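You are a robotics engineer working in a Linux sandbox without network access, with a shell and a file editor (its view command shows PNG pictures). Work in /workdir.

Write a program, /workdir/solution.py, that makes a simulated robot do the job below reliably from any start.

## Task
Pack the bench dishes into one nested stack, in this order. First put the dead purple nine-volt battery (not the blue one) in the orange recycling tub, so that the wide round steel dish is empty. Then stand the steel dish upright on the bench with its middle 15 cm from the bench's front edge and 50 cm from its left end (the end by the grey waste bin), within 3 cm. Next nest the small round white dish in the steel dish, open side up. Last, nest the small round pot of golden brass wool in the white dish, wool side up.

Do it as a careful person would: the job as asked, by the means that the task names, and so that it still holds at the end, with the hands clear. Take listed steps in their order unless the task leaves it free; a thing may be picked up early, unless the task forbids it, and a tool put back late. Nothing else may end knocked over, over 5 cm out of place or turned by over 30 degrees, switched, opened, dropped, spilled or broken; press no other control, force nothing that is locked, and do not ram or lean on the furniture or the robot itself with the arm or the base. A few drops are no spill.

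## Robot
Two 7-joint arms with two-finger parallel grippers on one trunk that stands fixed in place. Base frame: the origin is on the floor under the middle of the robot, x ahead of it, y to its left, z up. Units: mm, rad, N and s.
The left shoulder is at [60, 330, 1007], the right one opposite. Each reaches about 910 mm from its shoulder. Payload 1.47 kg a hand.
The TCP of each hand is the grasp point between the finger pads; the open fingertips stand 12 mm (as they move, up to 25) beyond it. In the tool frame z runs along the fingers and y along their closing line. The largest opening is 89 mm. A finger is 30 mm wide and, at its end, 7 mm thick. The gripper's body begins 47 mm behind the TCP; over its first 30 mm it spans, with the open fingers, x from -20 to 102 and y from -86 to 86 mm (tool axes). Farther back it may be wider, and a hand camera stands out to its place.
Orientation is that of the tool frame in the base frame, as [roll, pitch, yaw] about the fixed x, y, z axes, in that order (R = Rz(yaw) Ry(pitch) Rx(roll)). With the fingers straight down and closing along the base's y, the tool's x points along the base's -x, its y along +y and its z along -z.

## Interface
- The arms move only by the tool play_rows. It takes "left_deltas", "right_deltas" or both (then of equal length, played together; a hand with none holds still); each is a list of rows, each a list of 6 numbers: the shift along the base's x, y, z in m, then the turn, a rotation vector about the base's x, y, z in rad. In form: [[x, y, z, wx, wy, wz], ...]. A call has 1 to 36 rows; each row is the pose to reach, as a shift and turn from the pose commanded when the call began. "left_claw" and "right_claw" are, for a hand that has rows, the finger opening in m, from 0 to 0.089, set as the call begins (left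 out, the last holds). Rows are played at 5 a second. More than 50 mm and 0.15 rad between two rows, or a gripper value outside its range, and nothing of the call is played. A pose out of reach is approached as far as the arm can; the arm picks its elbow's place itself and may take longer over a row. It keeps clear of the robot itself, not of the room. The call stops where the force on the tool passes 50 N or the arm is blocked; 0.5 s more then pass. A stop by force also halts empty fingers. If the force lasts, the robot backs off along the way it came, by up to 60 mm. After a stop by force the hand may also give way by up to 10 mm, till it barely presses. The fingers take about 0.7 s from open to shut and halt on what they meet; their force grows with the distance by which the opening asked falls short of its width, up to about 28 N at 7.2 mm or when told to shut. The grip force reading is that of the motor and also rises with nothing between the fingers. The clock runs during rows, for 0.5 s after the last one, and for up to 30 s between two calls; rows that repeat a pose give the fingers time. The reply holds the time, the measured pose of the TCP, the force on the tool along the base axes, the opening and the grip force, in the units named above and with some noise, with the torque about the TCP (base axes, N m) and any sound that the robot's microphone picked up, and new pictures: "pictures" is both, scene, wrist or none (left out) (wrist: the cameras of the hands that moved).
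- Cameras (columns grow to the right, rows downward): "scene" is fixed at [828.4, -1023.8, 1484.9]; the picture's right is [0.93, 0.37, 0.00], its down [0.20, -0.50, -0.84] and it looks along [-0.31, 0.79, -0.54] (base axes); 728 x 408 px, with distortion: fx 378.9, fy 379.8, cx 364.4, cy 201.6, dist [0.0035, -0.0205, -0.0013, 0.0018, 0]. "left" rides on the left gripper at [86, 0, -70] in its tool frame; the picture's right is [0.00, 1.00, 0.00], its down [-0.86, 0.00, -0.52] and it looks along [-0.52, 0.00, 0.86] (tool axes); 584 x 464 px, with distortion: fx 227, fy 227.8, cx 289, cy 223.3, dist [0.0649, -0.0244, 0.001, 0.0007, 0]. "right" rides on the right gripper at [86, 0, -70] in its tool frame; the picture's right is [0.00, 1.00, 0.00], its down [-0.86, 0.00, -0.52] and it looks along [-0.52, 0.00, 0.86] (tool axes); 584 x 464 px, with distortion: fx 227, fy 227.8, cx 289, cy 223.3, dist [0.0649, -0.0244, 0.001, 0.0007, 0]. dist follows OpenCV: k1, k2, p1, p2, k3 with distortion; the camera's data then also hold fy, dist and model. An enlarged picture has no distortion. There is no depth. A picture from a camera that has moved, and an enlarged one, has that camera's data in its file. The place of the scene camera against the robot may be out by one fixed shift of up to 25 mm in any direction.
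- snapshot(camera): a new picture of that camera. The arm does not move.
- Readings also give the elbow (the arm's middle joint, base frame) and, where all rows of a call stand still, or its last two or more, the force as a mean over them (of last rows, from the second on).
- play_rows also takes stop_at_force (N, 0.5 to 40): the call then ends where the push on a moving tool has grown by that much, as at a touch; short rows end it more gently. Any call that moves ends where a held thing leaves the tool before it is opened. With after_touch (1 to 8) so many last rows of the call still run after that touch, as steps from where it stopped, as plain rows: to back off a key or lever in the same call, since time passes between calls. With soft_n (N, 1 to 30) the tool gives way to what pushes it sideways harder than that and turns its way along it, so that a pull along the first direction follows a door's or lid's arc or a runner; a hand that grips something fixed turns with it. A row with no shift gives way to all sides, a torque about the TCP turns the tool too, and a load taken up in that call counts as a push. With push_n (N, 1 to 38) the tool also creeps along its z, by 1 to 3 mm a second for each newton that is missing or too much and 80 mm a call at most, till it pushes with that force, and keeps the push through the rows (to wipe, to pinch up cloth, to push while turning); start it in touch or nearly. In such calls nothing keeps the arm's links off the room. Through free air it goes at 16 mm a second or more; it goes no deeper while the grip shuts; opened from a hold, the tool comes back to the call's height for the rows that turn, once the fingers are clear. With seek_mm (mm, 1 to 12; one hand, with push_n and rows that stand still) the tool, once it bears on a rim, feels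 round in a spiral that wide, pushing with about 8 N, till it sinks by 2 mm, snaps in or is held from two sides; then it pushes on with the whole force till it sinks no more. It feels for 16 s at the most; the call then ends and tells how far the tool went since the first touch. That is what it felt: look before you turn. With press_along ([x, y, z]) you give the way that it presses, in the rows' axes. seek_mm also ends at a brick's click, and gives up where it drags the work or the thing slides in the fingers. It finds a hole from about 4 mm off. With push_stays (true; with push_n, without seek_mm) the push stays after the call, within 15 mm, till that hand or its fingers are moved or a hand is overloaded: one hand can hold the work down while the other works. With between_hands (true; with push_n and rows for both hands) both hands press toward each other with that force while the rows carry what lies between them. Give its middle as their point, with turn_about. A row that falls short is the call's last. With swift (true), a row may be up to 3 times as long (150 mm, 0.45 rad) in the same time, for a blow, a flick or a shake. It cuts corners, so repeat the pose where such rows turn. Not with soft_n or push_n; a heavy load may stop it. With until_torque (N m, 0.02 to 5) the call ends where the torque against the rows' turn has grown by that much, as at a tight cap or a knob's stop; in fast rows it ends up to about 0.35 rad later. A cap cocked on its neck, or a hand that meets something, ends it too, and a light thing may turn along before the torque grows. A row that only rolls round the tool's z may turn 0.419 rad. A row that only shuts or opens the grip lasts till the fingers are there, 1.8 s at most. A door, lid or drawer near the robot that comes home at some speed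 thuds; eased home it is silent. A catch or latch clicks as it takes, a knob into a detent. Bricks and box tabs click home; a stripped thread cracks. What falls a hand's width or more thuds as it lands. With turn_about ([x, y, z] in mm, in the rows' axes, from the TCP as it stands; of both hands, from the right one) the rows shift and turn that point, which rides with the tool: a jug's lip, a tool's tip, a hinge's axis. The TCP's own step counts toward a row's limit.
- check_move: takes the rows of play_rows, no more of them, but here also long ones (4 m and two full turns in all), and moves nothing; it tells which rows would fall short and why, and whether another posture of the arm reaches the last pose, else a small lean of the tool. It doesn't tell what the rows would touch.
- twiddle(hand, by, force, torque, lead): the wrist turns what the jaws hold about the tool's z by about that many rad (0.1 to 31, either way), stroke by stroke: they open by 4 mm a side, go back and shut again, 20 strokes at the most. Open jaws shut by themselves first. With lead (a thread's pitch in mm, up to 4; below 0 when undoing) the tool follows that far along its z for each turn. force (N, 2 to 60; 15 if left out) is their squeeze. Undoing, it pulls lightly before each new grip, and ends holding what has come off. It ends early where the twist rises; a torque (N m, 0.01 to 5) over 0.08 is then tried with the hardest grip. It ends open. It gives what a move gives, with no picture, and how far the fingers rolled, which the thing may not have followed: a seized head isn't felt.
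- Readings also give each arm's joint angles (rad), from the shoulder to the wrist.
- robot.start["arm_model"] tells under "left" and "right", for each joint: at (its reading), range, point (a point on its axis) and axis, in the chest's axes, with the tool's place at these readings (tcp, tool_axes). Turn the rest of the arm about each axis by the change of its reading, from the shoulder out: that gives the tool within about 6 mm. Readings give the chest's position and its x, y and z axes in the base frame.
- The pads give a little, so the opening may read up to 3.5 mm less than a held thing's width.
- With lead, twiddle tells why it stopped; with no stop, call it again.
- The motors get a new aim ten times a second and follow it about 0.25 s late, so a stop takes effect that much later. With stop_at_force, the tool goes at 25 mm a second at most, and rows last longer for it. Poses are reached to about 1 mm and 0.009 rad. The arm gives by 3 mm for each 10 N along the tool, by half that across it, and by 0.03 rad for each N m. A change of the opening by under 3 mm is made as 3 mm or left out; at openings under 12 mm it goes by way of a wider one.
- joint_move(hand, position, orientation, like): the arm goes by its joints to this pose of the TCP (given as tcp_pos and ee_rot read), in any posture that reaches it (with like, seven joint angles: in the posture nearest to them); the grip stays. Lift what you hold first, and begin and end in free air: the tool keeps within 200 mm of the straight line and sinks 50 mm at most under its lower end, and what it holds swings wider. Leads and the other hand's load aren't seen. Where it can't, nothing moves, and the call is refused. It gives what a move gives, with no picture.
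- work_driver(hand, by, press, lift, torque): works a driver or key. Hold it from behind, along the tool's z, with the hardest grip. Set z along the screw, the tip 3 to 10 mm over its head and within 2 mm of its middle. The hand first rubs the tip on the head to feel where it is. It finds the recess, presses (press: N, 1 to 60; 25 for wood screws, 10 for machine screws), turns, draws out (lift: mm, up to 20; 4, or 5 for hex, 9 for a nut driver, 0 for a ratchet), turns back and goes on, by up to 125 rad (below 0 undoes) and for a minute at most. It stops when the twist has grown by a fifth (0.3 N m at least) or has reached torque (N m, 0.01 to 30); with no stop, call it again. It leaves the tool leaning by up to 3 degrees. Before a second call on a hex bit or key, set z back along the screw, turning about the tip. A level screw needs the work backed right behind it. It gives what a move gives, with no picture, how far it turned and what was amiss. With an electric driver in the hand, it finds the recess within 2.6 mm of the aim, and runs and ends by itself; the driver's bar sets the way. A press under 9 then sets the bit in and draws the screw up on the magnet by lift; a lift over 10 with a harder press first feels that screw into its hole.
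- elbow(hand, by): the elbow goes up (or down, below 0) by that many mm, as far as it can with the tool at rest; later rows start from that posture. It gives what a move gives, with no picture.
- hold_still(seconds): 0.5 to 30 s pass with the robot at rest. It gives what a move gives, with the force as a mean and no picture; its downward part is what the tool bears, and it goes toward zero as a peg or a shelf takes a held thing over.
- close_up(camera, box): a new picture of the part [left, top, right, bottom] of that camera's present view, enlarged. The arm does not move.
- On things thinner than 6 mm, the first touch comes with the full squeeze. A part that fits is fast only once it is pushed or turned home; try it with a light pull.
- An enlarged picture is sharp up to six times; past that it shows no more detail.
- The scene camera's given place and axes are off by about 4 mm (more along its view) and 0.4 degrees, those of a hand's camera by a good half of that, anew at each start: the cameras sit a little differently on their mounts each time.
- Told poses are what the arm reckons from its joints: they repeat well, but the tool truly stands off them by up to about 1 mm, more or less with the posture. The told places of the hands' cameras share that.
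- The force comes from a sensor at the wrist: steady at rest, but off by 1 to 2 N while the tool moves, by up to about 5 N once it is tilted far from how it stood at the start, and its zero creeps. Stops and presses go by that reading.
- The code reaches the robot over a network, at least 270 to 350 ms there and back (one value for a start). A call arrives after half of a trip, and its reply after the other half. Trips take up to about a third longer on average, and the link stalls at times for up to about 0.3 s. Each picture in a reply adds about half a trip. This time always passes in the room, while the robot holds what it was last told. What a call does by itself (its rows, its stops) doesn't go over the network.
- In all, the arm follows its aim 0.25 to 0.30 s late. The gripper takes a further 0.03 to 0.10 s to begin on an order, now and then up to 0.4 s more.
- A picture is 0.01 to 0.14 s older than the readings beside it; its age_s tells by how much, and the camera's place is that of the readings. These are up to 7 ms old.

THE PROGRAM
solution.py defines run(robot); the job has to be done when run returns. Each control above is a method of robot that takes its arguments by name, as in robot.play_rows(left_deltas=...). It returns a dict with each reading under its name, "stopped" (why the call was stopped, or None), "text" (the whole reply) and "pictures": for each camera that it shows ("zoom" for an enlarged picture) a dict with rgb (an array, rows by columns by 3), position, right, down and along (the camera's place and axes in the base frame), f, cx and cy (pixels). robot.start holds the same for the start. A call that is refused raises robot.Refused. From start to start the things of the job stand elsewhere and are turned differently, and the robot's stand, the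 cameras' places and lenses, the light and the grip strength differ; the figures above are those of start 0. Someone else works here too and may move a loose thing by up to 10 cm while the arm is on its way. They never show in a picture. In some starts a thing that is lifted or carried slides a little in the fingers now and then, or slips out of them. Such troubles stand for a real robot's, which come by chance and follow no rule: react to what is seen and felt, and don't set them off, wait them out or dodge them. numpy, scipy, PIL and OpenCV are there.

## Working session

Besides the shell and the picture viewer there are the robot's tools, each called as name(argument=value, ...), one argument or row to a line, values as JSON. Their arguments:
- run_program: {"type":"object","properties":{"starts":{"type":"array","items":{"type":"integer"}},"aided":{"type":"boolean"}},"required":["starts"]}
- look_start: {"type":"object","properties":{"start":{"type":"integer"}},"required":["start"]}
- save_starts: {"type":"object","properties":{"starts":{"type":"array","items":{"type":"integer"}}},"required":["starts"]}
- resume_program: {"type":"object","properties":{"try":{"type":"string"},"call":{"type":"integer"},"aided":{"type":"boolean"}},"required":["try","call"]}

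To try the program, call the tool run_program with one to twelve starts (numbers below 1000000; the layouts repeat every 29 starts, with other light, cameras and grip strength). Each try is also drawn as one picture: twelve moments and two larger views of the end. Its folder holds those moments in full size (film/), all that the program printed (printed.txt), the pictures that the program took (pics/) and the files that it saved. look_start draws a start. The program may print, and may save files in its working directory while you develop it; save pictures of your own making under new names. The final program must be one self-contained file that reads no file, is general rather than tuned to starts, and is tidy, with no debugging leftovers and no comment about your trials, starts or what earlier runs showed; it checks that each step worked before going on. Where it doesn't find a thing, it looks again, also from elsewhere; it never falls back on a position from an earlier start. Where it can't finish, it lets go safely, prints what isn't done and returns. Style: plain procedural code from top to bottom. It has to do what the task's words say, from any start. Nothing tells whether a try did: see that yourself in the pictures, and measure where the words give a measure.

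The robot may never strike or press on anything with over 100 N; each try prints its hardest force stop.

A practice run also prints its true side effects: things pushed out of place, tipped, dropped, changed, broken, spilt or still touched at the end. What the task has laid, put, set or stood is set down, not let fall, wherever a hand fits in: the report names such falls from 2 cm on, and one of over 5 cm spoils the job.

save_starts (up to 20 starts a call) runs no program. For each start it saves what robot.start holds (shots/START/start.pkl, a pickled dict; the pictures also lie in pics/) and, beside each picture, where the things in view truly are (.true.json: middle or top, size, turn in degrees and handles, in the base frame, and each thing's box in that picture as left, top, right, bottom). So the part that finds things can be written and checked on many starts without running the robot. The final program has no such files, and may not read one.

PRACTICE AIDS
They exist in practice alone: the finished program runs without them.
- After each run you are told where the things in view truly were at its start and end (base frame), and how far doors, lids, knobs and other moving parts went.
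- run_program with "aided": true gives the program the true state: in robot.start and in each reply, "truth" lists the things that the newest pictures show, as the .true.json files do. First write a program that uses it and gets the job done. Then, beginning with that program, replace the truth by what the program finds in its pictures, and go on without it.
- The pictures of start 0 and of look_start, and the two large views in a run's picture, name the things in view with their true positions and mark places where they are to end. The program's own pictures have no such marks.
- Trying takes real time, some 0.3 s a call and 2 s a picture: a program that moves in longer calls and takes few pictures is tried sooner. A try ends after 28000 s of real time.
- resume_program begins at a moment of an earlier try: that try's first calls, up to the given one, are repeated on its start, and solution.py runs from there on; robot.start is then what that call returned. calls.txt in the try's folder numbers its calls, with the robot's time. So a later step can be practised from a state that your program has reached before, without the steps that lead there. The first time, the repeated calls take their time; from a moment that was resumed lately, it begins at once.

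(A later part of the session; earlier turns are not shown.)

```bash
cd /workdir; cat > show_truth.py <<'E'
import json,pickle,sys,os
for i in range(40):
    if not os.path.exists(f'shots/{i}'): continue
    T={}
    for c in ('scene','left','right'):
        for t in json.load(open(f'shots/{i}/pics/000_{c}.true.json'))['things']: T[(t['name'],tuple(t.get('centre',t.get('top'))))]=t
    s=pickle.load(open(f'shots/{i}/start.pkl','rb'))
    print(i,'cam',s['pictures']['scene']['position'],'L',s['left_tcp_pos'],'R',s['right_tcp_pos'], ' | '.join(f"{n[0].split()[-1]} {[int(v) for v in n[1]]} {t['yaw']}" for n,t in T.items()))
E
python3 show_truth.py; cat shots/15/pics/000_scene.true.json
python3 - <<'E'
from PIL import Image
import pickle
for part in range(2):
  W=Image.new('RGB',(728*2,408*3))
  for k in range(6):
    i=part*6+k
    s=pickle.load(open(f'shots/{i}/start.pkl','rb'))
    W.paste(Image.fromarray(s['pictures']['scene']['rgb']),((k%2)*728,(k//2)*408))
  W.save(f'/tmp/scenes{part}.png')
E
```

```text
0 cam [  828.4 -1023.8  1484.9] L [352.1, 603.9, 1184.0] R [369.1, -129.9, 1190.7] battery [590, 160, 938] -90.0 | tub [566, 334, 930] -176.0 | dish [590, 160, 921] -90.0 | front [590, -120, 900] -90.0 | dish [540, -210, 916] 145.0 | pot [662, -193, 913] -161.0
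1 cam [  733.7 -1127.2  1245.9] L [374.8, 113.6, 1215.7] R [357.6, -160.0, 1260.7] battery [640, 160, 938] -90.0 | tub [732, 337, 930] 176.0 | dish [640, 160, 921] -90.0 | front [640, -120, 900] -90.0 | dish [582, -186, 916] -169.0 | pot [654, -314, 913] 31.0
2 cam [  641.4 -1186.6  1247.3] L [370.5, 127.3, 1228.0] R [349.1, -177.3, 1240.0] battery [590, 110, 938] -90.0 | tub [500, 359, 930] 64.0 | dish [590, 110, 921] -90.0 | front [590, -170, 900] -90.0 | dish [571, -235, 916] 154.0 | pot [530, -361, 913] 11.0
3 cam [  964.3 -1032.7  1358.4] L [470.3, 643.3, 1179.8] R [351.4, -173.6, 1269.2] battery [640, 160, 938] -90.0 | tub [687, 338, 930] -26.0 | dish [640, 160, 921] -90.0 | front [640, -120, 900] -90.0 | dish [571, -311, 916] -91.0 | pot [563, -428, 913] 112.0
4 cam [1145.5 1016.9 1551.5] L [309.2, 81.6, 1275.1] R [351.8, -171.9, 1208.0] battery [590, 160, 938] -90.0 | tub [639, 325, 930] 112.0 | dish [590, 160, 921] -90.0 | front [590, -120, 900] -90.0 | dish [528, -181, 916] -84.0 | pot [536, -483, 913] 113.0
5 cam [  141.5 -1029.6  1347.3] L [358.4, 158.8, 1220.8] R [304.9, -99.2, 1274.9] battery [540, 210, 938] -90.0 | tub [615, 377, 930] -144.0 | dish [540, 210, 921] -90.0 | front [540, -70, 900] -90.0 | dish [468, -163, 916] -93.0 | pot [475, -495, 913] 50.0
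6 cam [ 155.4 -999.1 1380.6] L [303.4, 102.6, 1270.6] R [357.7, -159.0, 1195.7] battery [590, 210, 938] -90.0 | tub [554, 361, 930] -12.0 | dish [590, 210, 921] -90.0 | front [590, -70, 900] -90.0 | dish [569, -137, 916] 110.0 | pot [611, -460, 913] -2.0
7 cam [1211.6  783.9 1517.2] L [344.6, 611.7, 1184.0] R [366.5, -136.8, 1189.6] battery [640, 210, 938] -90.0 | tub [765, 425, 930] 120.0 | dish [640, 210, 921] -90.0 | front [640, -70, 900] -90.0 | dish [613, -173, 916] -95.0 | pot [656, -378, 913] 125.0
8 cam [ 933.3  753.6 1271.4] L [372.2, 120.3, 1188.8] R [329.9, -210.7, 1277.0] battery [590, 110, 938] -90.0 | tub [574, 246, 930] -87.0 | dish [590, 110, 921] -90.0 | front [590, -170, 900] -90.0 | dish [535, -237, 916] 20.0 | pot [529, -433, 913] 74.0
9 cam [ 637.5 1091.7 1271.7] L [336.8, 619.7, 1213.0] R [373.0, -119.1, 1180.9] battery [640, 210, 938] -90.0 | tub [686, 432, 930] -82.0 | dish [640, 210, 921] -90.0 | front [640, -70, 900] -90.0 | dish [573, -164, 916] -134.0 | pot [572, -290, 913] -154.0
10 cam [  832.2 -1098.5  1410.8] L [398.5, 544.1, 1173.1] R [310.5, -238.3, 1205.1] battery [590, 110, 938] -90.0 | tub [590, 311, 930] 34.0 | dish [590, 110, 921] -90.0 | front [590, -170, 900] -90.0 | dish [528, -324, 916] 100.0 | pot [611, -561, 913] 24.0
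11 cam [ 965.7 -909.9 1421.2] L [347.6, 180.5, 1268.2] R [378.6, -99.4, 1183.5] battery [540, 210, 938] -90.0 | tub [646, 359, 930] 42.0 | dish [540, 210, 921] -90.0 | front [540, -70, 900] -90.0 | dish [474, -136, 916] -113.0 | pot [543, -282, 913] 111.0
12 cam [1096.9  674.1 1285. ] L [360.3, 153.5, 1210.0] R [292.4, -132.2, 1269.2] battery [540, 160, 938] -90.0 | tub [645, 309, 930] -172.0 | dish [540, 160, 921] -90.0 | front [540, -120, 900] -90.0 | dish [499, -186, 916] 99.0 | pot [515, -499, 913] 146.0
13 cam [1149.1 -840.9 1473.9] L [374.6, 111.2, 1202.1] R [362.9, -147.5, 1231.5] battery [590, 160, 938] -90.0 | tub [707, 306, 930] 52.0 | dish [590, 160, 921] -90.0 | front [590, -120, 900] -90.0 | dish [526, -188, 916] 59.0 | pot [477, -414, 913] 58.0
14 cam [ 760.5  900.6 1494.1] L [344.2, 186.0, 1227.4] R [373.0, -119.3, 1240.8] battery [640, 210, 938] -90.0 | tub [604, 470, 930] 175.0 | dish [640, 210, 921] -90.0 | front [640, -70, 900] -90.0 | dish [618, -134, 916] 171.0 | pot [717, -463, 913] 157.0
15 cam [1232.9  918.5 1645. ] L [380.4, 93.0, 1201.6] R [348.9, -178.3, 1228.0] battery [540, 160, 938] -90.0 | tub [519, 396, 930] 41.0 | dish [540, 160, 921] -90.0 | front [540, -120, 900] -90.0 | dish [492, -205, 916] 53.0 | pot [621, -524, 913] 24.0 | battery [710, 35, 924] -90.0
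16 cam [ 878.2  814.4 1333.1] L [302.6, 105.7, 1267.8] R [338.5, -196.6, 1200.7] battery [590, 160, 938] -90.0 | tub [671, 336, 930] 67.0 | dish [590, 160, 921] -90.0 | front [590, -120, 900] -90.0 | dish [544, -316, 916] 74.0 | pot [587, -536, 913] 153.0
17 cam [ 671.2  826.5 1261.3] L [375.3, 111.6, 1177.6] R [340.7, -192.6, 1260.5] battery [540, 110, 938] -90.0 | tub [511, 249, 930] 2.0 | dish [540, 110, 921] -90.0 | front [540, -170, 900] -90.0 | dish [520, -271, 916] 64.0 | pot [508, -432, 913] -42.0 | battery [710, -15, 924] -90.0 | cover [725, 150, 908] -78.0 | pickup [730, 50, 908] -82.0
18 cam [ 768.1  796.  1457.9] L [368.7, 133.4, 1180.0] R [346.0, -182.5, 1252.5] battery [540, 160, 938] -90.0 | tub [583, 316, 930] 76.0 | dish [540, 160, 921] -90.0 | front [540, -120, 900] -90.0 | dish [515, -220, 916] 85.0 | pot [501, -549, 913] -32.0 | battery [710, 35, 924] -90.0
19 cam [ 859.6  856.9 1503.6] L [327.4, 214.8, 1254.1] R [297.5, -119.1, 1273.6] battery [640, 210, 938] -90.0 | tub [637, 448, 930] 161.0 | dish [640, 210, 921] -90.0 | front [640, -70, 900] -90.0 | dish [583, -170, 916] -92.0 | pot [702, -173, 913] 165.0
20 cam [  894.8 -1031.6  1296.3] L [376.5, 106.3, 1212.3] R [355.6, -163.2, 1244.9] battery [540, 160, 938] -90.0 | tub [450, 326, 930] -126.0 | dish [540, 160, 921] -90.0 | front [540, -120, 900] -90.0 | dish [512, -202, 916] -141.0 | pot [456, -422, 913] -52.0 | battery [710, 35, 924] -90.0
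21 cam [ 465.5  897.9 1436. ] L [369.9, 128.9, 1186.4] R [358.1, -158.5, 1173.9] battery [590, 160, 938] -90.0 | tub [489, 396, 930] 66.0 | dish [590, 160, 921] -90.0 | front [590, -120, 900] -90.0 | dish [550, -183, 916] -83.0 | pot [534, -426, 913] -25.0
22 cam [  755.  -1063.7  1441.5] L [373.9, 117.4, 1197.7] R [350.9, -173.0, 1233.7] battery [590, 160, 938] -90.0 | tub [505, 417, 930] -9.0 | dish [590, 160, 921] -90.0 | front [590, -120, 900] -90.0 | dish [518, -242, 916] 70.0 | pot [541, -480, 913] 5.0
23 cam [ 929.1  808.3 1413.4] L [344.1, 185.7, 1258.1] R [355.4, -163.8, 1255.6] battery [590, 160, 938] -90.0 | tub [553, 404, 930] 50.0 | dish [590, 160, 921] -90.0 | front [590, -120, 900] -90.0 | dish [526, -186, 916] 10.0 | pot [555, -330, 913] 50.0
24 cam [  912.6 -1066.3  1419.2] L [375.2, 112.3, 1187.7] R [319.0, -227.9, 1201.3] battery [590, 110, 938] -90.0 | tub [713, 258, 930] 68.0 | dish [590, 110, 921] -90.0 | front [590, -170, 900] -90.0 | dish [563, -364, 916] -122.0 | pot [598, -506, 913] 131.0
25 cam [  696.1 -1158.1  1392.3] L [309.1, 84.1, 1264.0] R [335.0, -203.0, 1208.5] battery [640, 110, 938] -90.0 | tub [528, 288, 930] 70.0 | dish [640, 110, 921] -90.0 | front [640, -170, 900] -90.0 | dish [575, -248, 916] 144.0 | pot [578, -545, 913] 124.0
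26 cam [  682.3 -1174.   1326.4] L [308.1, 88.0, 1267.7] R [341.0, -192.1, 1241.2] battery [640, 110, 938] -90.0 | tub [701, 331, 930] 99.0 | dish [640, 110, 921] -90.0 | front [640, -170, 900] -90.0 | dish [583, -363, 916] 133.0 | pot [715, -391, 913] 3.0
27 cam [1059.3 1173.6 1363.7] L [374.4, 114.9, 1227.0] R [296.8, -120.1, 1275.4] battery [590, 160, 938] -90.0 | tub [558, 429, 930] 88.0 | dish [590, 160, 921] -90.0 | front [590, -120, 900] -90.0 | dish [547, -250, 916] 32.0 | pot [630, -521, 913] 55.0
28 cam [   65.3 -1020.1  1355. ] L [367.1, 137.4, 1172.4] R [339.2, -196.2, 1207.3] battery [590, 160, 938] -90.0 | tub [656, 383, 930] -75.0 | dish [590, 160, 921] -90.0 | front [590, -120, 900] -90.0 | dish [548, -243, 916] 52.0 | pot [595, -393, 913] -100.0
29 cam [ 594.   831.9 1492.5] L [296.2, 122.4, 1267.1] R [346.3, -182.3, 1173.3] battery [590, 160, 938] -90.0 | tub [566, 334, 930] -176.0 | dish [590, 160, 921] -90.0 | front [590, -120, 900] -90.0 | dish [540, -210, 916] 145.0 | pot [662, -193, 913] -161.0
30 cam [  472.5 -1091.4  1465.7] L [288.0, 140.4, 1277.2] R [360.5, -151.6, 1229.9] battery [640, 160, 938] -90.0 | tub [732, 337, 930] 176.0 | dish [640, 160, 921] -90.0 | front [640, -120, 900] -90.0 | dish [582, -186, 916] -169.0 | pot [654, -314, 913] 31.0
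31 cam [ 383.5  891.4 1294.6] L [303.7, 102.6, 1263.6] R [355.4, -163.9, 1205.3] battery [590, 110, 938] -90.0 | tub [500, 359, 930] 64.0 | dish [590, 110, 921] -90.0 | front [590, -170, 900] -90.0 | dish [571, -235, 916] 154.0 | pot [530, -361, 913] 11.0
32 cam [  344.5 -1064.8  1480.4] L [362.0, 151.1, 1254.7] R [358.8, -157.2, 1256.4] battery [640, 160, 938] -90.0 | tub [687, 338, 930] -26.0 | dish [640, 160, 921] -90.0 | front [640, -120, 900] -90.0 | dish [571, -311, 916] -91.0 | pot [563, -428, 913] 112.0
33 cam [ 770.4  802.1 1482.9] L [365.6, 139.9, 1231.4] R [354.3, -166.8, 1173.2] battery [590, 160, 938] -90.0 | tub [639, 325, 930] 112.0 | dish [590, 160, 921] -90.0 | front [590, -120, 900] -90.0 | dish [528, -181, 916] -84.0 | pot [536, -483, 913] 112.0
34 cam [ 610.2  928.8 1321.8] L [346.4, 182.7, 1243.5] R [300.9, -109.7, 1256.8] battery [540, 210, 938] -90.0 | tub [615, 377, 930] -144.0 | dish [540, 210, 921] -90.0 | front [540, -70, 900] -90.0 | dish [468, -163, 916] -93.0 | pot [475, -495, 913] 50.0
35 cam [ 741.3 1229.  1508.6] L [365.2, 141.4, 1218.0] R [374.0, -116.1, 1232.4] battery [590, 210, 938] -90.0 | tub [554, 361, 930] -12.0 | dish [590, 210, 921] -90.0 | front [590, -70, 900] -90.0 | dish [569, -137, 916] 110.0 | pot [611, -460, 913] -2.0
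36 cam [ 999.  -961.3 1392.6] L [344.9, 611.6, 1171.6] R [376.5, -105.7, 1217.1] battery [640, 210, 938] -90.0 | tub [765, 425, 930] 120.0 | dish [640, 210, 921] -90.0 | front [640, -70, 900] -90.0 | dish [613, -173, 916] -95.0 | pot [656, -378, 913] 125.0
37 cam [ 722.8  982.  1402.6] L [386.4, 562.3, 1150.8] R [325.3, -218.0, 1215.8] battery [590, 110, 938] -90.0 | tub [574, 246, 930] -87.0 | dish [590, 110, 921] -90.0 | front [590, -170, 900] -90.0 | dish [535, -237, 916] 20.0 | pot [529, -433, 913] 74.0
38 cam [1184.8 -816.7 1426.8] L [349.8, 175.6, 1235.9] R [359.3, -155.6, 1178.3] battery [640, 210, 938] -90.0 | tub [686, 432, 930] -82.0 | dish [640, 210, 921] -90.0 | front [640, -70, 900] -90.0 | dish [573, -164, 916] -134.0 | pot [572, -290, 913] -155.0
39 cam [ 796.   791.2 1343.7] L [374.1, 116.1, 1194.8] R [340.9, -192.5, 1249.6] battery [590, 110, 938] -90.0 | tub [590, 311, 930] 34.0 | dish [590, 110, 921] -90.0 | front [590, -170, 900] -90.0 | dish [528, -324, 916] 100.0 | pot [611, -561, 913] 24.0
{"time_s": 0.0, "things": [{"name": "nine volt battery", "centre": [540.0, 160.0, 938.0], "size": [26.0, 18.0, 48.0], "yaw": -90.0, "tilt": 0, "foot_top_z": [914.0, 962.0], "box": [361, 258, 374, 282]}, {"name": "battery recycling tub", "centre": [519.0, 396.0, 930.0], "size": [90.0, 70.0, 60.0], "yaw": 41.0, "tilt": 0, "foot_top_z": [900.0, 960.0], "box": [436, 293, 476, 348]}, {"name": "parts dish", "centre": [540.0, 160.0, 921.0], "size": [150.0, 146.0, 42.0], "yaw": -90.0, "tilt": 0, "foot_top_z": [900.0, 942.0], "box": [333, 249, 401, 296]}, {"name": "bare bench front", "top": [540.0, -120.0, 900.0], "size": [1080.0, 240.0], "yaw": -90.0}, {"name": "oil dish", "centre": [492.0, -205.0, 916.0], "size": [100.0, 98.0, 32.0], "yaw": 53.0, "tilt": 0, "foot_top_z":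 [900.0, 932.0], "box": [272, 198, 309, 224]}, {"name": "brass wool pot", "centre": [621.0, -524.0, 913.0], "size": [64.0, 64.0, 26.0], "yaw": 24.0, "tilt": 0, "foot_top_z": [900.0, 926.0], "box": [181, 179, 205, 195]}, {"name": "nine volt battery", "centre": [710.0, 35.0, 924.0], "size": [26.0, 18.0, 48.0], "yaw": -90.0, "tilt": 0, "foot_top_z": [900.0, 948.0], "box": [265, 267, 279, 291]}]}
```

View /tmp/scenes0.png

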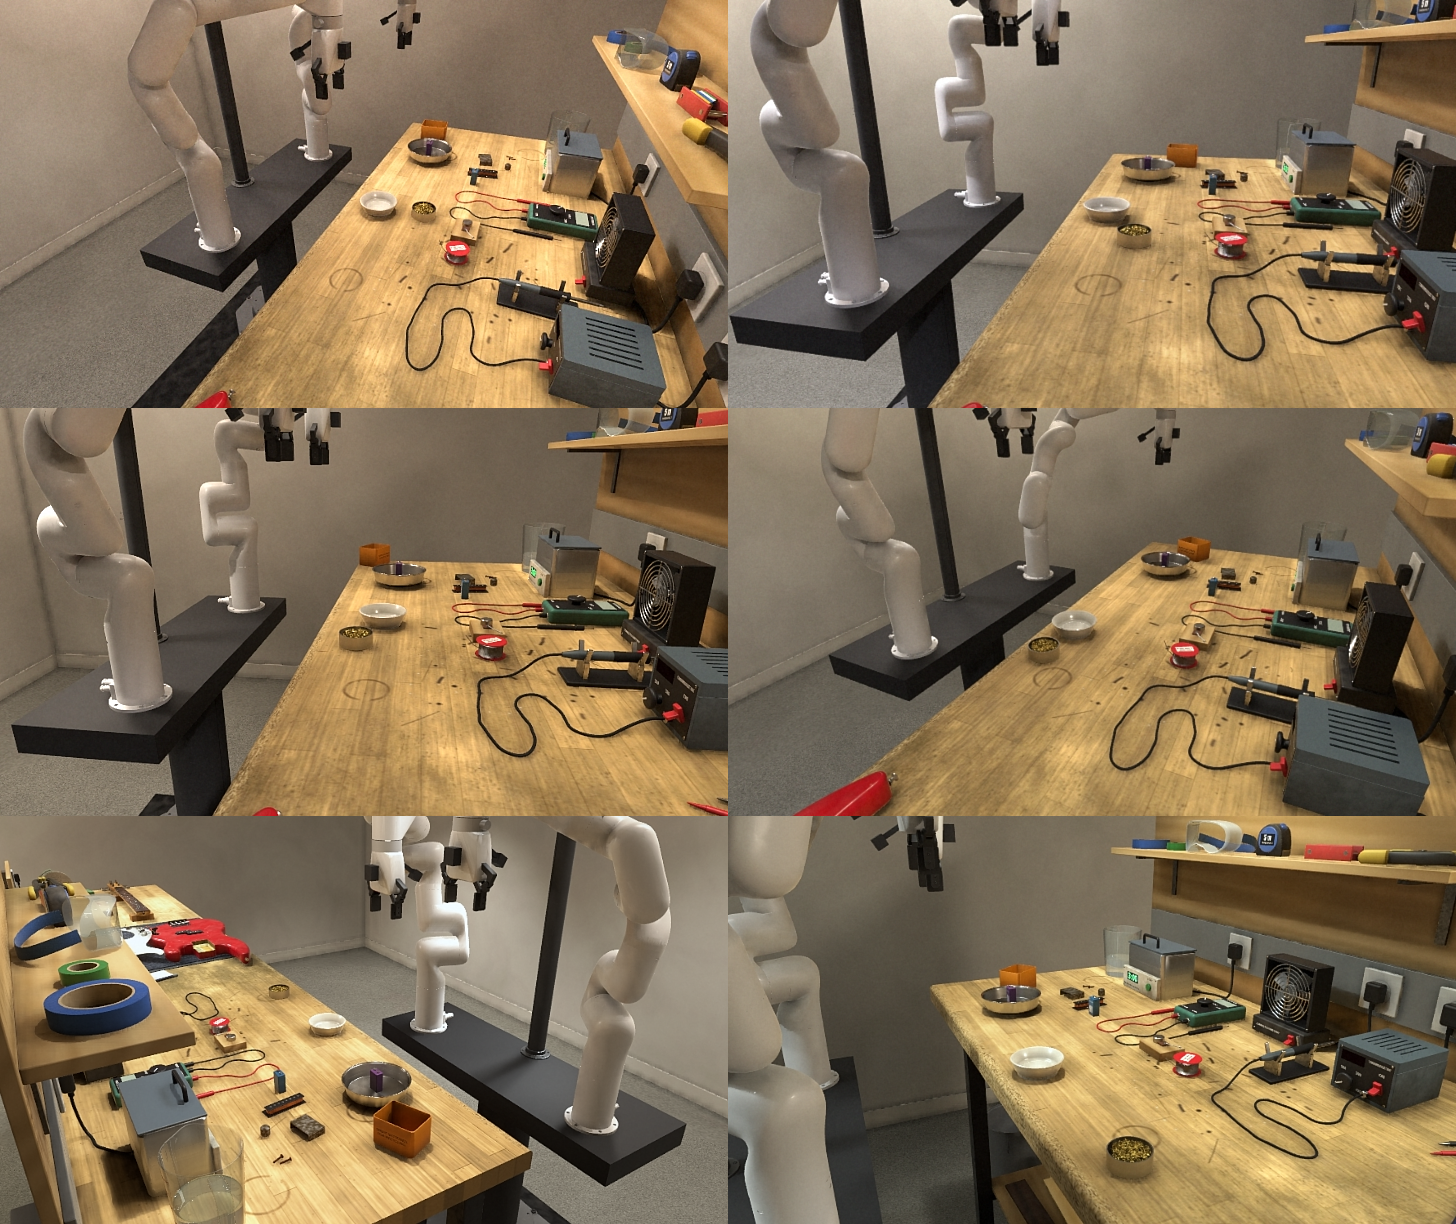

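```bash
cd /workdir; mkdir -p dev; cat > dev/base.py <<'E'
import numpy as np, pickle, cv2
from scipy.spatial.transform import Rotation as Rot
S={}
def note(r):
    S.update({k:v for k,v in r.items() if k!='pictures'}); return r
def pose(h): return np.array(S[h+'_tcp_pos'],float), Rot.from_euler('xyz',S[h+'_ee_rot'])
def down(yaw=0.,pitch=0.,roll=0.):
    return Rot.from_euler('z',yaw)*Rot.from_euler('y',pitch)*Rot.from_euler('x',roll)*Rot.from_euler('xyz',[np.pi,0,np.pi])
def move(robot,h,p,R=None,claw=None,step=40.,hold=1,**kw):
    p0,R0=pose(h)
    d=np.array(p,float)-p0
    w=(R*R0.inv()).as_rotvec() if R is not None else np.zeros(3)
    n=int(max(1,np.ceil(np.linalg.norm(d)/step),np.ceil(np.linalg.norm(w)/0.14)))
    rows=[list(np.r_[d/1000,w]*(i+1)/n) for i in range(n)]
    rows+=[rows[-1]]*hold
    a={h+'_deltas':rows}
    if claw is not None: a[h+'_claw']=claw/1000
    r=note(robot.play_rows(**a,**kw))
    print(h,'to',np.round(p,1),'at',r[h+'_tcp_pos'],r[h+'_ee_rot'],'F',r[h+'_force'],'T',r[h+'_torque'],'w',r[h+'_width'],r[h+'_grasp_force'],r['stopped'],'t',r['clock'])
    return r
def proj(c,P):
    P=np.atleast_2d(P)-c['position']
    M=np.array([c['right'],c['down'],c['along']])
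    K=np.array([[c['f'],0,c['cx']],[0,c.get('fy',c['f']),c['cy']],[0,0,1.]])
    return cv2.projectPoints((P@M.T).astype(float),np.zeros(3),np.zeros(3),K,np.array(c.get('dist',np.zeros(5)),float))[0][:,0]
def zoom(robot,cam,c,P,r):
    u=proj(c,P)[0]; d=np.linalg.norm(np.array(P)-c['position']); h=r*c['f']/d
    H,W=c['rgb'].shape[:2]
    box=[int(max(0,u[0]-h*1.25)),int(max(0,u[1]-h)),int(min(W,u[0]+h*1.25)),int(min(H,u[1]+h))]
    z=robot.close_up(camera=cam,box=box)
    return z
E
cat dev/base.py > solution.py; cat >> solution.py <<'E'
def run(robot):
    note(robot.start)
    T={}
    for t in robot.start['truth']['things'] if isinstance(robot.start['truth'],dict) else robot.start['truth']:
        T.setdefault(t['name'],t)
    print(robot.start['truth'])
    sc=robot.start['pictures']['scene']
    for n,r in (('parts dish',80),('oil dish',60),('brass wool pot',60),('battery recycling tub',70)):
        z=zoom(robot,'scene',sc,T[n]['centre'],r)
        print(z['text']); print({k:(v if k!='rgb' else v.shape) for k,v in z['pictures']['zoom'].items()})
    for h,n,r in (('left','parts dish',90),('left','battery recycling tub',70),('right','oil dish',60),('right','brass wool pot',45)):
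        c=np.array(T[n]['centre'])
        for off in ([40,0,230],[-20,0,110]):
            rr=move(robot,h,c+off,down(),pictures='wrist')
            zoom(robot,h,rr['pictures'][h],c,r)
        move(robot,h,c+[-20,0,250],down())
    print(rr['text'])
E
```

```text
(no output)
```

run_program(
  starts=[1],
  aided=true,
)

```text
start 1: the program ran to its end; ended at 30 s after 24 calls; force stops 0; side effects: none; picture: runs/003_start1/film.png
truly, at the start (base frame, mm): nine volt battery middle [640.0, 160.0, 938.0], turned -90.0 degrees; battery recycling tub middle [732.0, 337.0, 930.0], turned 176.0 degrees; parts dish middle [640.0, 160.0, 921.0], turned -90.0 degrees; bare bench front top [640.0, -120.0, 900.0], turned -90.0 degrees; oil dish middle [582.0, -186.0, 916.0], turned -169.0 degrees; brass wool pot middle [654.0, -314.0, 913.0], turned 31.0 degrees
truly, at the end (base frame, mm): nine volt battery middle [640.0, 160.0, 938.0], turned -90.0 degrees; battery recycling tub middle [732.0, 337.0, 930.0], turned 176.0 degrees; parts dish middle [640.0, 160.0, 921.0], turned -90.0 degrees; bare bench front top [640.0, -120.0, 900.0], turned -90.0 degrees; oil dish middle [582.0, -186.0, 916.0], turned -169.0 degrees; brass wool pot middle [654.0, -314.0, 913.0], turned 31.0 degrees; grimy bridge cover middle [825.0, 200.0, 908.0], turned -78.0 degrees; rusty screw middle [901.0, 265.0, 903.0], turned -90.0 degrees; rusty screw middle [910.0, 253.0, 903.0], turned -70.0 degrees; grimy knob middle [900.0, 170.0, 910.0], turned -90.0 degrees; spare pickup middle [830.0, 100.0, 908.0], turned -82.0 degrees; solder spool middle [820.0, -330.0, 917.0], turned -150.0 degrees; wiring block middle [830.0, -235.0, 916.0], turned -90.0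 degrees; nine volt battery middle [810.0, 35.0, 924.0], turned -90.0 degrees; measuring jug middle [1060.0, 360.0, 972.0], turned 90.0 degrees; black probe lead middle [855.0, -152.0, 903.0]
truly, parts that move: cleaner start button slides from 0 (shut) to 3 (open) mm: -0 at the start, -0 to -0 on the way, -0 at the end; ultrasonic cleaner lid turns from 0 (shut) to 98 (open) degrees: -0 at the start, -0 to -0 on the way, -0 at the end
0.1, 'cx': -455.0, 'cy': 599.5, 'age_s': 0.082, 'rgb': (409, 728, 3)}
left to [ 680.  160. 1151.] at [616.1, 151.0, 1163.9] [3.141, 0.002, -3.141] F [0.1, 0.2, 0.4] T [-0.03, 0.01, 0.0] w 88.8 0.1 None t 4.3
left to [ 620.  160. 1031.] at [619.3, 159.8, 1030.5] [3.141, 0.0, -3.141] F [0.0, -0.1, 0.1] T [0.01, 0.0, 0.0] w 88.8 0.1 None t 6.9
left to [ 620.  160. 1171.] at [620.6, 160.8, 1162.3] [3.141, 0.002, -3.141] F [0.2, 0.0, 0.0] T [0.01, 0.02, 0.0] w 88.8 0.1 None t 9.4
left to [ 772.  337. 1160.] at [625.1, 168.0, 1160.5] [-3.14, 0.003, 3.14] F [-0.1, -0.3, 0.0] T [0.03, -0.01, 0.01] w 88.8 0.1 None t 10.6
left to [ 712.  337. 1040.] at [711.4, 337.8, 1039.7] [-3.14, 0.0, 3.14] F [0.3, 0.0, -0.1] T [0.0, 0.04, 0.0] w 88.8 0.1 None t 13.4
left to [ 712.  337. 1180.] at [711.3, 337.1, 1059.9] [-3.14, 0.002, 3.14] F [-0.1, -0.3, 0.2] T [0.03, -0.01, 0.0] w 88.8 0.0 None t 15.2
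right to [ 622. -186. 1146.] at [622.4, -186.4, 1145.9] [-3.141, -0.002, 3.14] F [0.0, -0.2, -0.3] T [0.03, 0.0, 0.0] w 88.8 0.0 None t 18.2
right to [ 562. -186. 1026.] at [561.2, -185.0, 1025.9] [-3.141, -0.002, 3.14] F [0.0, 0.1, -0.2] T [-0.02, 0.01, 0.0] w 88.8 0.0 None t 20.7
right to [ 562. -186. 1166.] at [562.1, -186.2, 1166.2] [3.14, 0.005, -3.136] F [0.3, -0.2, -0.2] T [0.04, 0.06, 0.0] w 88.8 0.0 None t 23.1
right to [ 694. -314. 1143.] at [652.7, -275.7, 1149.7] [3.138, 0.0, 3.141] F [0.4, -0.4, -0.8] T [0.06, 0.07, 0.01] w 88.8 0.0 None t 24.8
right to [ 634. -314. 1023.] at [633.9, -313.4, 1022.3] [-3.136, 0.002, -3.14] F [-0.5, -0.5, -0.1] T [0.07, -0.07, 0.01] w 88.8 0.0 None t 27.6
right to [ 634. -314. 1163.] at [634.0, -313.6, 1163.5] [3.14, -0.003, 3.141] F [0.2, -0.1, -0.5] T [0.03, 0.02, 0.01] w 88.8 0.0 None t 30.2
clock: 27.6
left_tcp_pos: [710.9, 337.1, 1059.7]
left_ee_rot: [-3.14, 0.002, 3.14]
left_force: [0.2, -0.2, 0.1]
left_torque: [0.03, 0.02, 0.0]
left_width: 88.8
left_grasp_force: 0.1
left_joint angles: [-0.089, 0.981, 0.508, 0.302, -0.438, 1.888, -3.079]
left_elbow: [330.0, 329.2, 1132.1]
right_tcp_pos: [633.9, -313.4, 1022.3]
right_ee_rot: [-3.136, 0.002, -3.14]
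right_force: [-0.5, -0.5, -0.1]
right_torque: [0.07, -0.07, 0.01]
right_width: 88.8
right_grasp_force: 0.0
right_joint angles: [-0.15, 0.344, 0.227, 1.449, -0.084, 1.356, -3.061]
right_elbow: [206.9, -340.0, 1265.9]
right joints allow a turn about the tool's z of: [6.283, 0.0]
chest position: [0.0, 0.1, 1007.0]
chest axes: [[1.0, -0.0001, -0.0001], [0.0001, 1.0, 0.0], [0.0001, 0.0, 1.0]]
```

```bash
cd /workdir; ls runs/003_start1 runs/003_start1/pics; head -c 3000 runs/003_start1/printed.txt; cat runs/003_start1/calls.txt | cut -c1-200 | head -30
```

```text
runs/003_start1:
calls.txt
film
film.png
pics
printed.txt
solution.py

runs/003_start1/pics:
000_left.json
000_left.png
000_right.json
000_right.png
000_scene.json
000_scene.png
001_zoom.json
001_zoom.png
002_zoom.json
002_zoom.png
003_zoom.json
003_zoom.png
004_zoom.json
004_zoom.png
005_left.json
005_left.png
006_zoom.json
006_zoom.png
007_left.json
007_left.png
009_zoom.json
009_zoom.png
011_left.json
011_left.png
012_zoom.json
012_zoom.png
013_left.json
013_left.png
015_zoom.json
015_zoom.png
017_right.json
017_right.png
018_zoom.json
018_zoom.png
020_right.json
020_right.png
021_zoom.json
021_zoom.png
023_right.json
023_right.png
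025_zoom.json
025_zoom.png
026_right.json
026_right.png
027_zoom.json
027_zoom.png
[{'name': 'nine volt battery', 'centre': [640.0, 160.0, 938.0], 'size': [26.0, 18.0, 48.0], 'yaw': -90.0, 'tilt': 0, 'foot_top_z': [914.0, 962.0]}, {'name': 'battery recycling tub', 'centre': [732.0, 337.0, 930.0], 'size': [90.0, 70.0, 60.0], 'yaw': 176.0, 'tilt': 0, 'foot_top_z': [900.0, 960.0]}, {'name': 'parts dish', 'centre': [640.0, 160.0, 921.0], 'size': [150.0, 146.0, 42.0], 'yaw': -90.0, 'tilt': 0, 'foot_top_z': [900.0, 942.0]}, {'name': 'bare bench front', 'top': [640.0, -120.0, 900.0], 'size': [1080.0, 240.0], 'yaw': -90.0}, {'name': 'oil dish', 'centre': [582.0, -186.0, 916.0], 'size': [100.0, 98.0, 32.0], 'yaw': -169.0, 'tilt': 0, 'foot_top_z': [900.0, 932.0]}, {'name': 'brass wool pot', 'centre': [654.0, -314.0, 913.0], 'size': [64.0, 64.0, 26.0], 'yaw': 31.0, 'tilt': 0, 'foot_top_z': [900.0, 926.0]}]
7.19 times; it has an f, cx and cy of its own
{'position': array([  733.7, -1127.2,  1245.9]), 'right': array([0.982 , 0.1889, 0.    ]), 'down': array([ 0.0569, -0.2957, -0.9536]), 'along': array([-0.1802,  0.9364, -0.3011]), 'f': 3391.2, 'cx': -21.1, 'cy': 405.6, 'age_s': 0.058, 'rgb': (409, 728, 3)}
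7.31 times; it has an f, cx and cy of its own
{'position': array([  733.7, -1127.2,  1245.9]), 'right': array([0.982 , 0.1889, 0.    ]), 'down': array([ 0.0569, -0.2957, -0.9536]), 'along': array([-0.1802,  0.9364, -0.3011]), 'f': 3446.1, 'cx': 271.8, 'cy': 113.6, 'age_s': 0.117, 'rgb': (409, 728, 3)}
6.40 times; it has an f, cx and cy of its own
{'position': array([  733.7, -1127.2,  1245.9]), 'right': array([0.982 , 0.1889, 0.    ]), 'down': array([ 0.0569, -0.2957, -0.9536]), 'along': array([-0.1802,  0.9364, -0.3011]), 'f': 3019.3, 'cx': 107.3, 'cy': -41.2, 'age_s': 0.098, 'rgb': (409, 728, 3)}
9.31 times; it has an f, cx and cy of its own
{'position': array([  733.7, -1127.2,  1245.9]), 'right': array([0.982 , 0.1889, 0.    ]), 'down': array([ 0.0569, -0.2957, -0.9536]), 'along': array([-0.1802,  0.9364, -0.3011]), 'f': 4390.1, 'cx': -455.0, 'cy': 599.5, 'age_s': 0.082, 'rgb': (409, 728, 3)}
left to [ 680.  160. 1151.] at [616.1, 151.0, 1163.9] [3.141, 0.002, -3.141] F [0.1, 0.2, 0.4] T [-0.03, 0.01, 0.0] w 88.8 0.1 None t 4.3
left to [ 620.  160. 1031.] at [619.3, 159.8, 1030.5] [3.141, 0.0, -3.141] F [0.0, -0.1, 0.1] T [0.01, 0.0, 0.0] w 88.8 0.1 None t 6.9
left to [ 620.  160. 1171.] at [620.6, 160.8, 1162.3] [3.141, 0.002, -3.141] F [0.2, 0.0, 0.0] T [0.01, 0.02, 0.0] w 88.8 0.1 None t 9.4
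left to [ 772.  337. 1160.] at [625.1, 168.0, 1160.5] [-3.14, 0.003, 3.14] F [-0.1, -0.3, 0.0] T [0.03, -0.01, 0.01] w 88.8 0.1 None t 10.6
left to [ 712.  337. 1040.] at [711.4, 337.8, 1039.7] [-3.14, 0.0, 3.14] F [0.3, 0.0, -0.1] T [0.0, 0.04, 0.0] w 88.8 0.1 None t 13.4
left to [ 712.  337. 1180.] at [711.3, 337.1, 1059.9] [-3.14, 0.002, 3.14] F [-0.1, -0.3, 0.2] T [0.03, -0.01, 0.0] w 88.8 0.0 None t 15.2
right to [ 622. -186. 1146.] at [622.4, -186.4, 1145.9] [-3.141, -0.002, 3.14] F [0.0, -0.2, -0.3] T [0.03, 0.0, 0.0] w 88.8 0.0 None t 181 0.2 s close_up
2 0.6 s close_up
3 1.1 s close_up
4 1.6 s close_up
5 4.3 s play_rows
6 4.7 s close_up
7 6.9 s play_rows
8 7.5 s close_up
9 9.4 s play_rows
10 10.6 s play_rows
11 11.0 s close_up
12 13.4 s play_rows
13 13.9 s close_up
14 15.2 s play_rows
15 18.2 s play_rows
16 18.7 s close_up
17 20.7 s play_rows
18 21.1 s close_up
19 23.1 s play_rows
20 24.8 s play_rows
21 25.4 s close_up
22 27.6 s play_rows
23 28.1 s close_up
24 30.2 s play_rows
```

View /workdir/runs/003_start1/film.png

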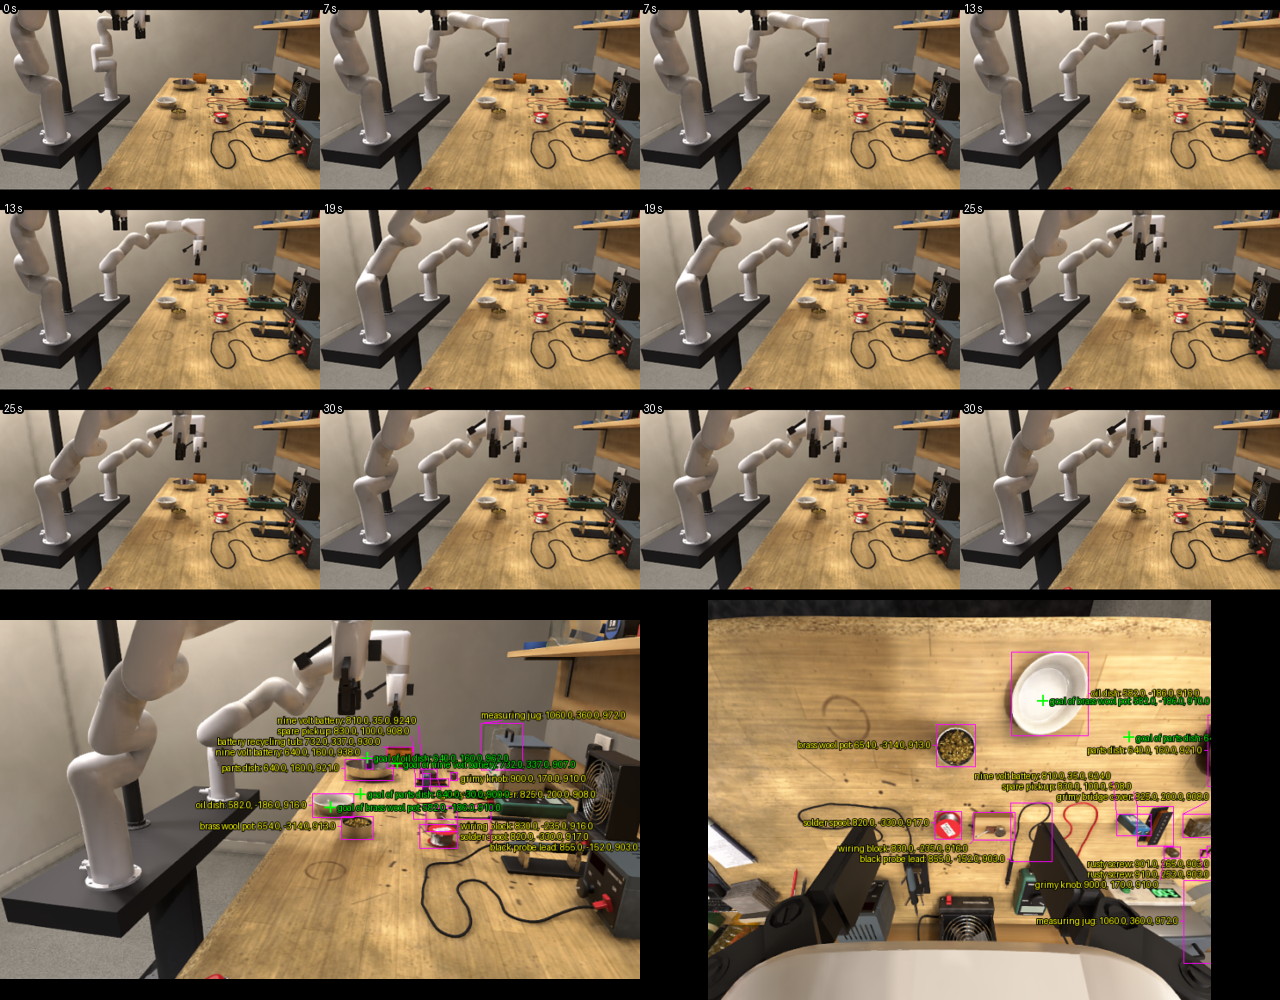

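```bash
cd /workdir; cat > dev/mont.py <<'E'
import sys
from PIL import Image, ImageDraw
def mont(files,out,cols=2,scale=1.0):
    ims=[Image.open(f).convert('RGB') if isinstance(f,str) else Image.fromarray(f) for f in files]
    ims=[i.resize((int(i.width*scale),int(i.height*scale)),Image.LANCZOS) for i in ims]
    w=max(i.width for i in ims);h=max(i.height for i in ims)
    W=Image.new('RGB',(w*cols,h*((len(ims)+cols-1)//cols)))
    for k,i in enumerate(ims):
        if isinstance(files[k],str): ImageDraw.Draw(i).text((3,3),'/'.join(files[k].split('/')[-3::2]),fill=(0,255,0))
        W.paste(i,((k%cols)*w,(k//cols)*h))
    W.save(out)
if __name__=='__main__':
    mont(sys.argv[4:],sys.argv[1],int(sys.argv[2]),float(sys.argv[3]))
E
P=runs/003_start1/pics; python3 dev/mont.py /tmp/a.png 2 1 $P/00[1-4]_zoom.png; python3 dev/mont.py /tmp/b.png 3 1 $P/007_left.png $P/009_zoom.png $P/015_zoom.png $P/020_right.png $P/021_zoom.png $P/027_zoom.png
```

```text
(no output)
```

View /tmp/a.png

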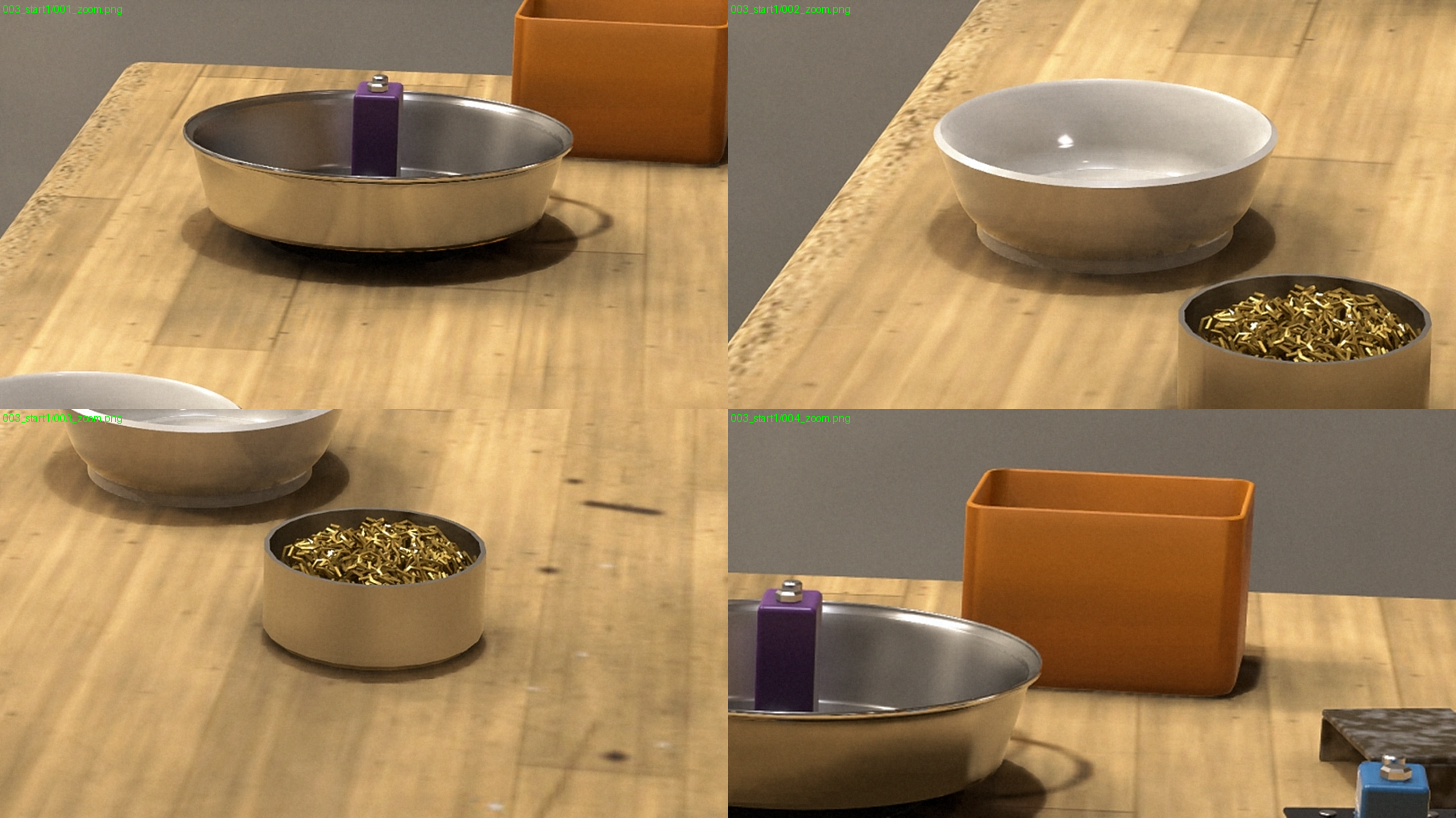

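View /tmp/b.png

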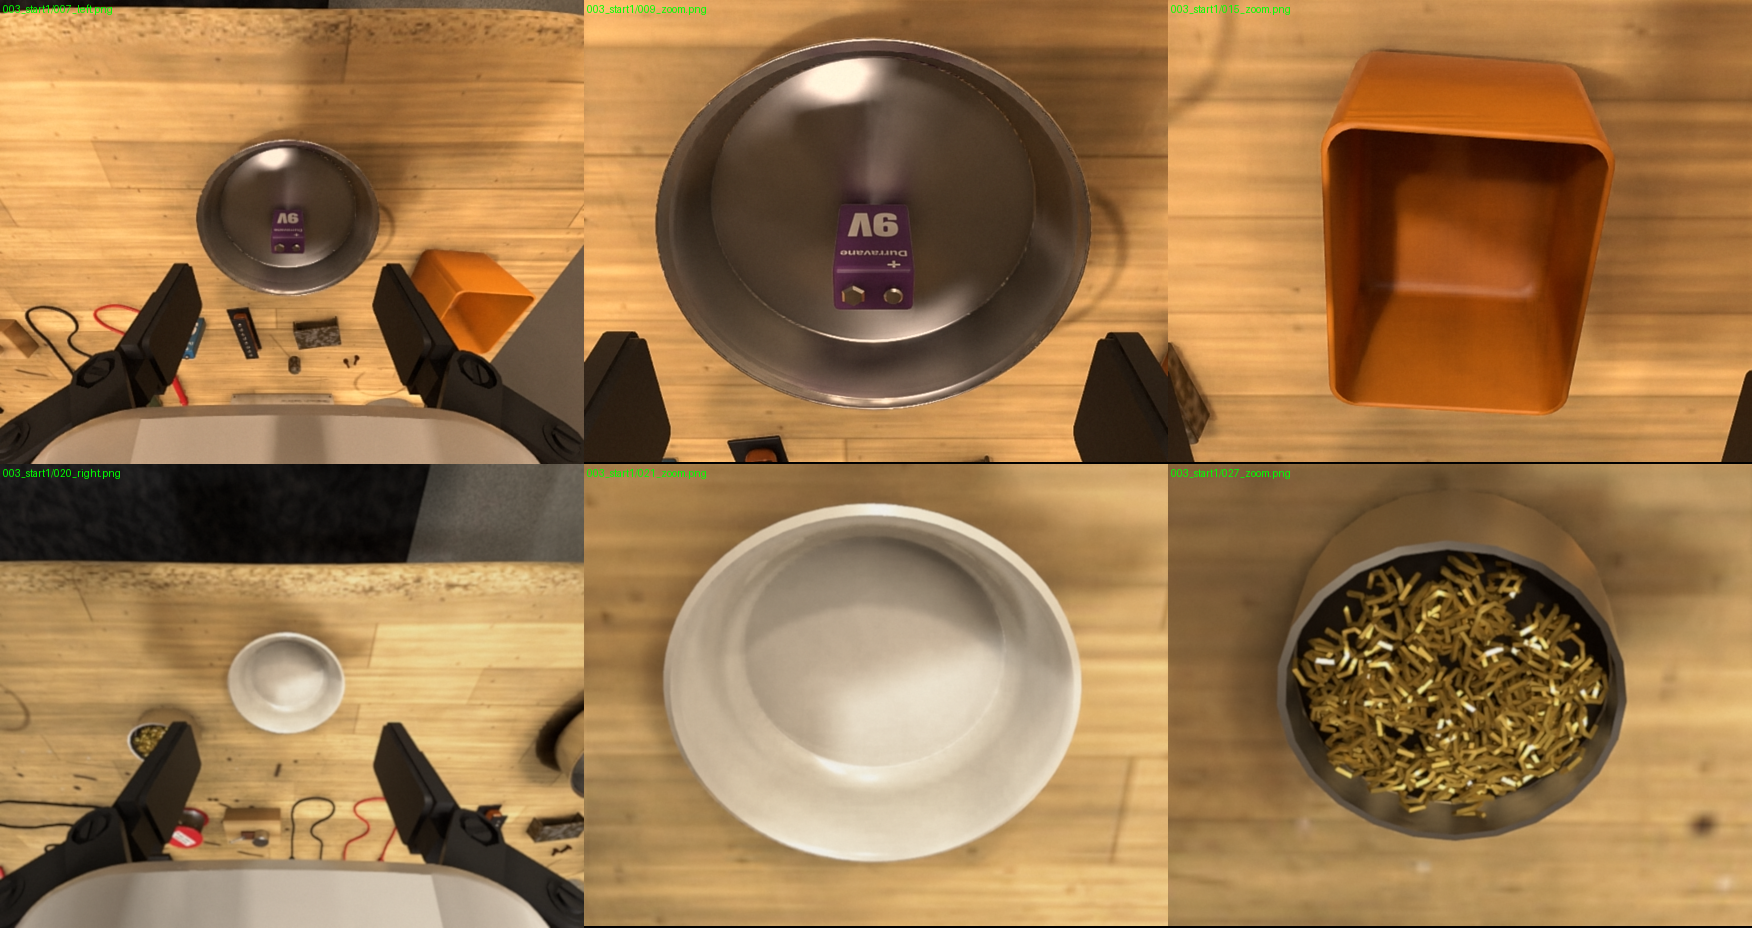

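```bash
cd /workdir; cat > dev/prof.py <<'E'
import json,numpy as np,cv2
from PIL import Image
def load(p):
    c=json.load(open(p+'.json')); c={k:(np.array(v) if isinstance(v,list) else v) for k,v in c.items()}; c['rgb']=np.array(Image.open(p+'.png').convert('RGB')); return c
def proj(c,P):
    P=np.atleast_2d(P)-c['position']; M=np.array([c['right'],c['down'],c['along']]); q=P@M.T
    return np.c_[q[:,0]/q[:,2]*c['f']+c['cx'],q[:,1]/q[:,2]*c['f']+c['cy']]
def draw(p,cen,rings,shift=(0,0),s=2):
    c=load('runs/003_start1/pics/'+p); im=cv2.resize(c['rgb'],None,fx=s,fy=s,interpolation=cv2.INTER_CUBIC)
    a=np.linspace(0,2*np.pi,90)
    for r,z in rings:
        u=proj(c,np.c_[cen[0]+r*np.cos(a),cen[1]+r*np.sin(a),0*a+z])+shift
        for q in u: cv2.circle(im,(int((q[0]+.5)*s),int((q[1]+.5)*s)),1,(0,255,0),-1)
    return im
import sys; sys.path.insert(0,'dev'); from mont import mont
mont([draw('009_zoom',(640,160),[(75,941),(64,914)]),draw('021_zoom',(582,-186),[(50,932),(47,932),(35,906)]),draw('027_zoom',(654,-314),[(32,926),(32,900)]),draw('002_zoom',(582,-186),[(50,932),(38,900),(43,910)])],'/tmp/a.png',2,0.7)
E
python3 dev/prof.py
```

```text
(no output)
```

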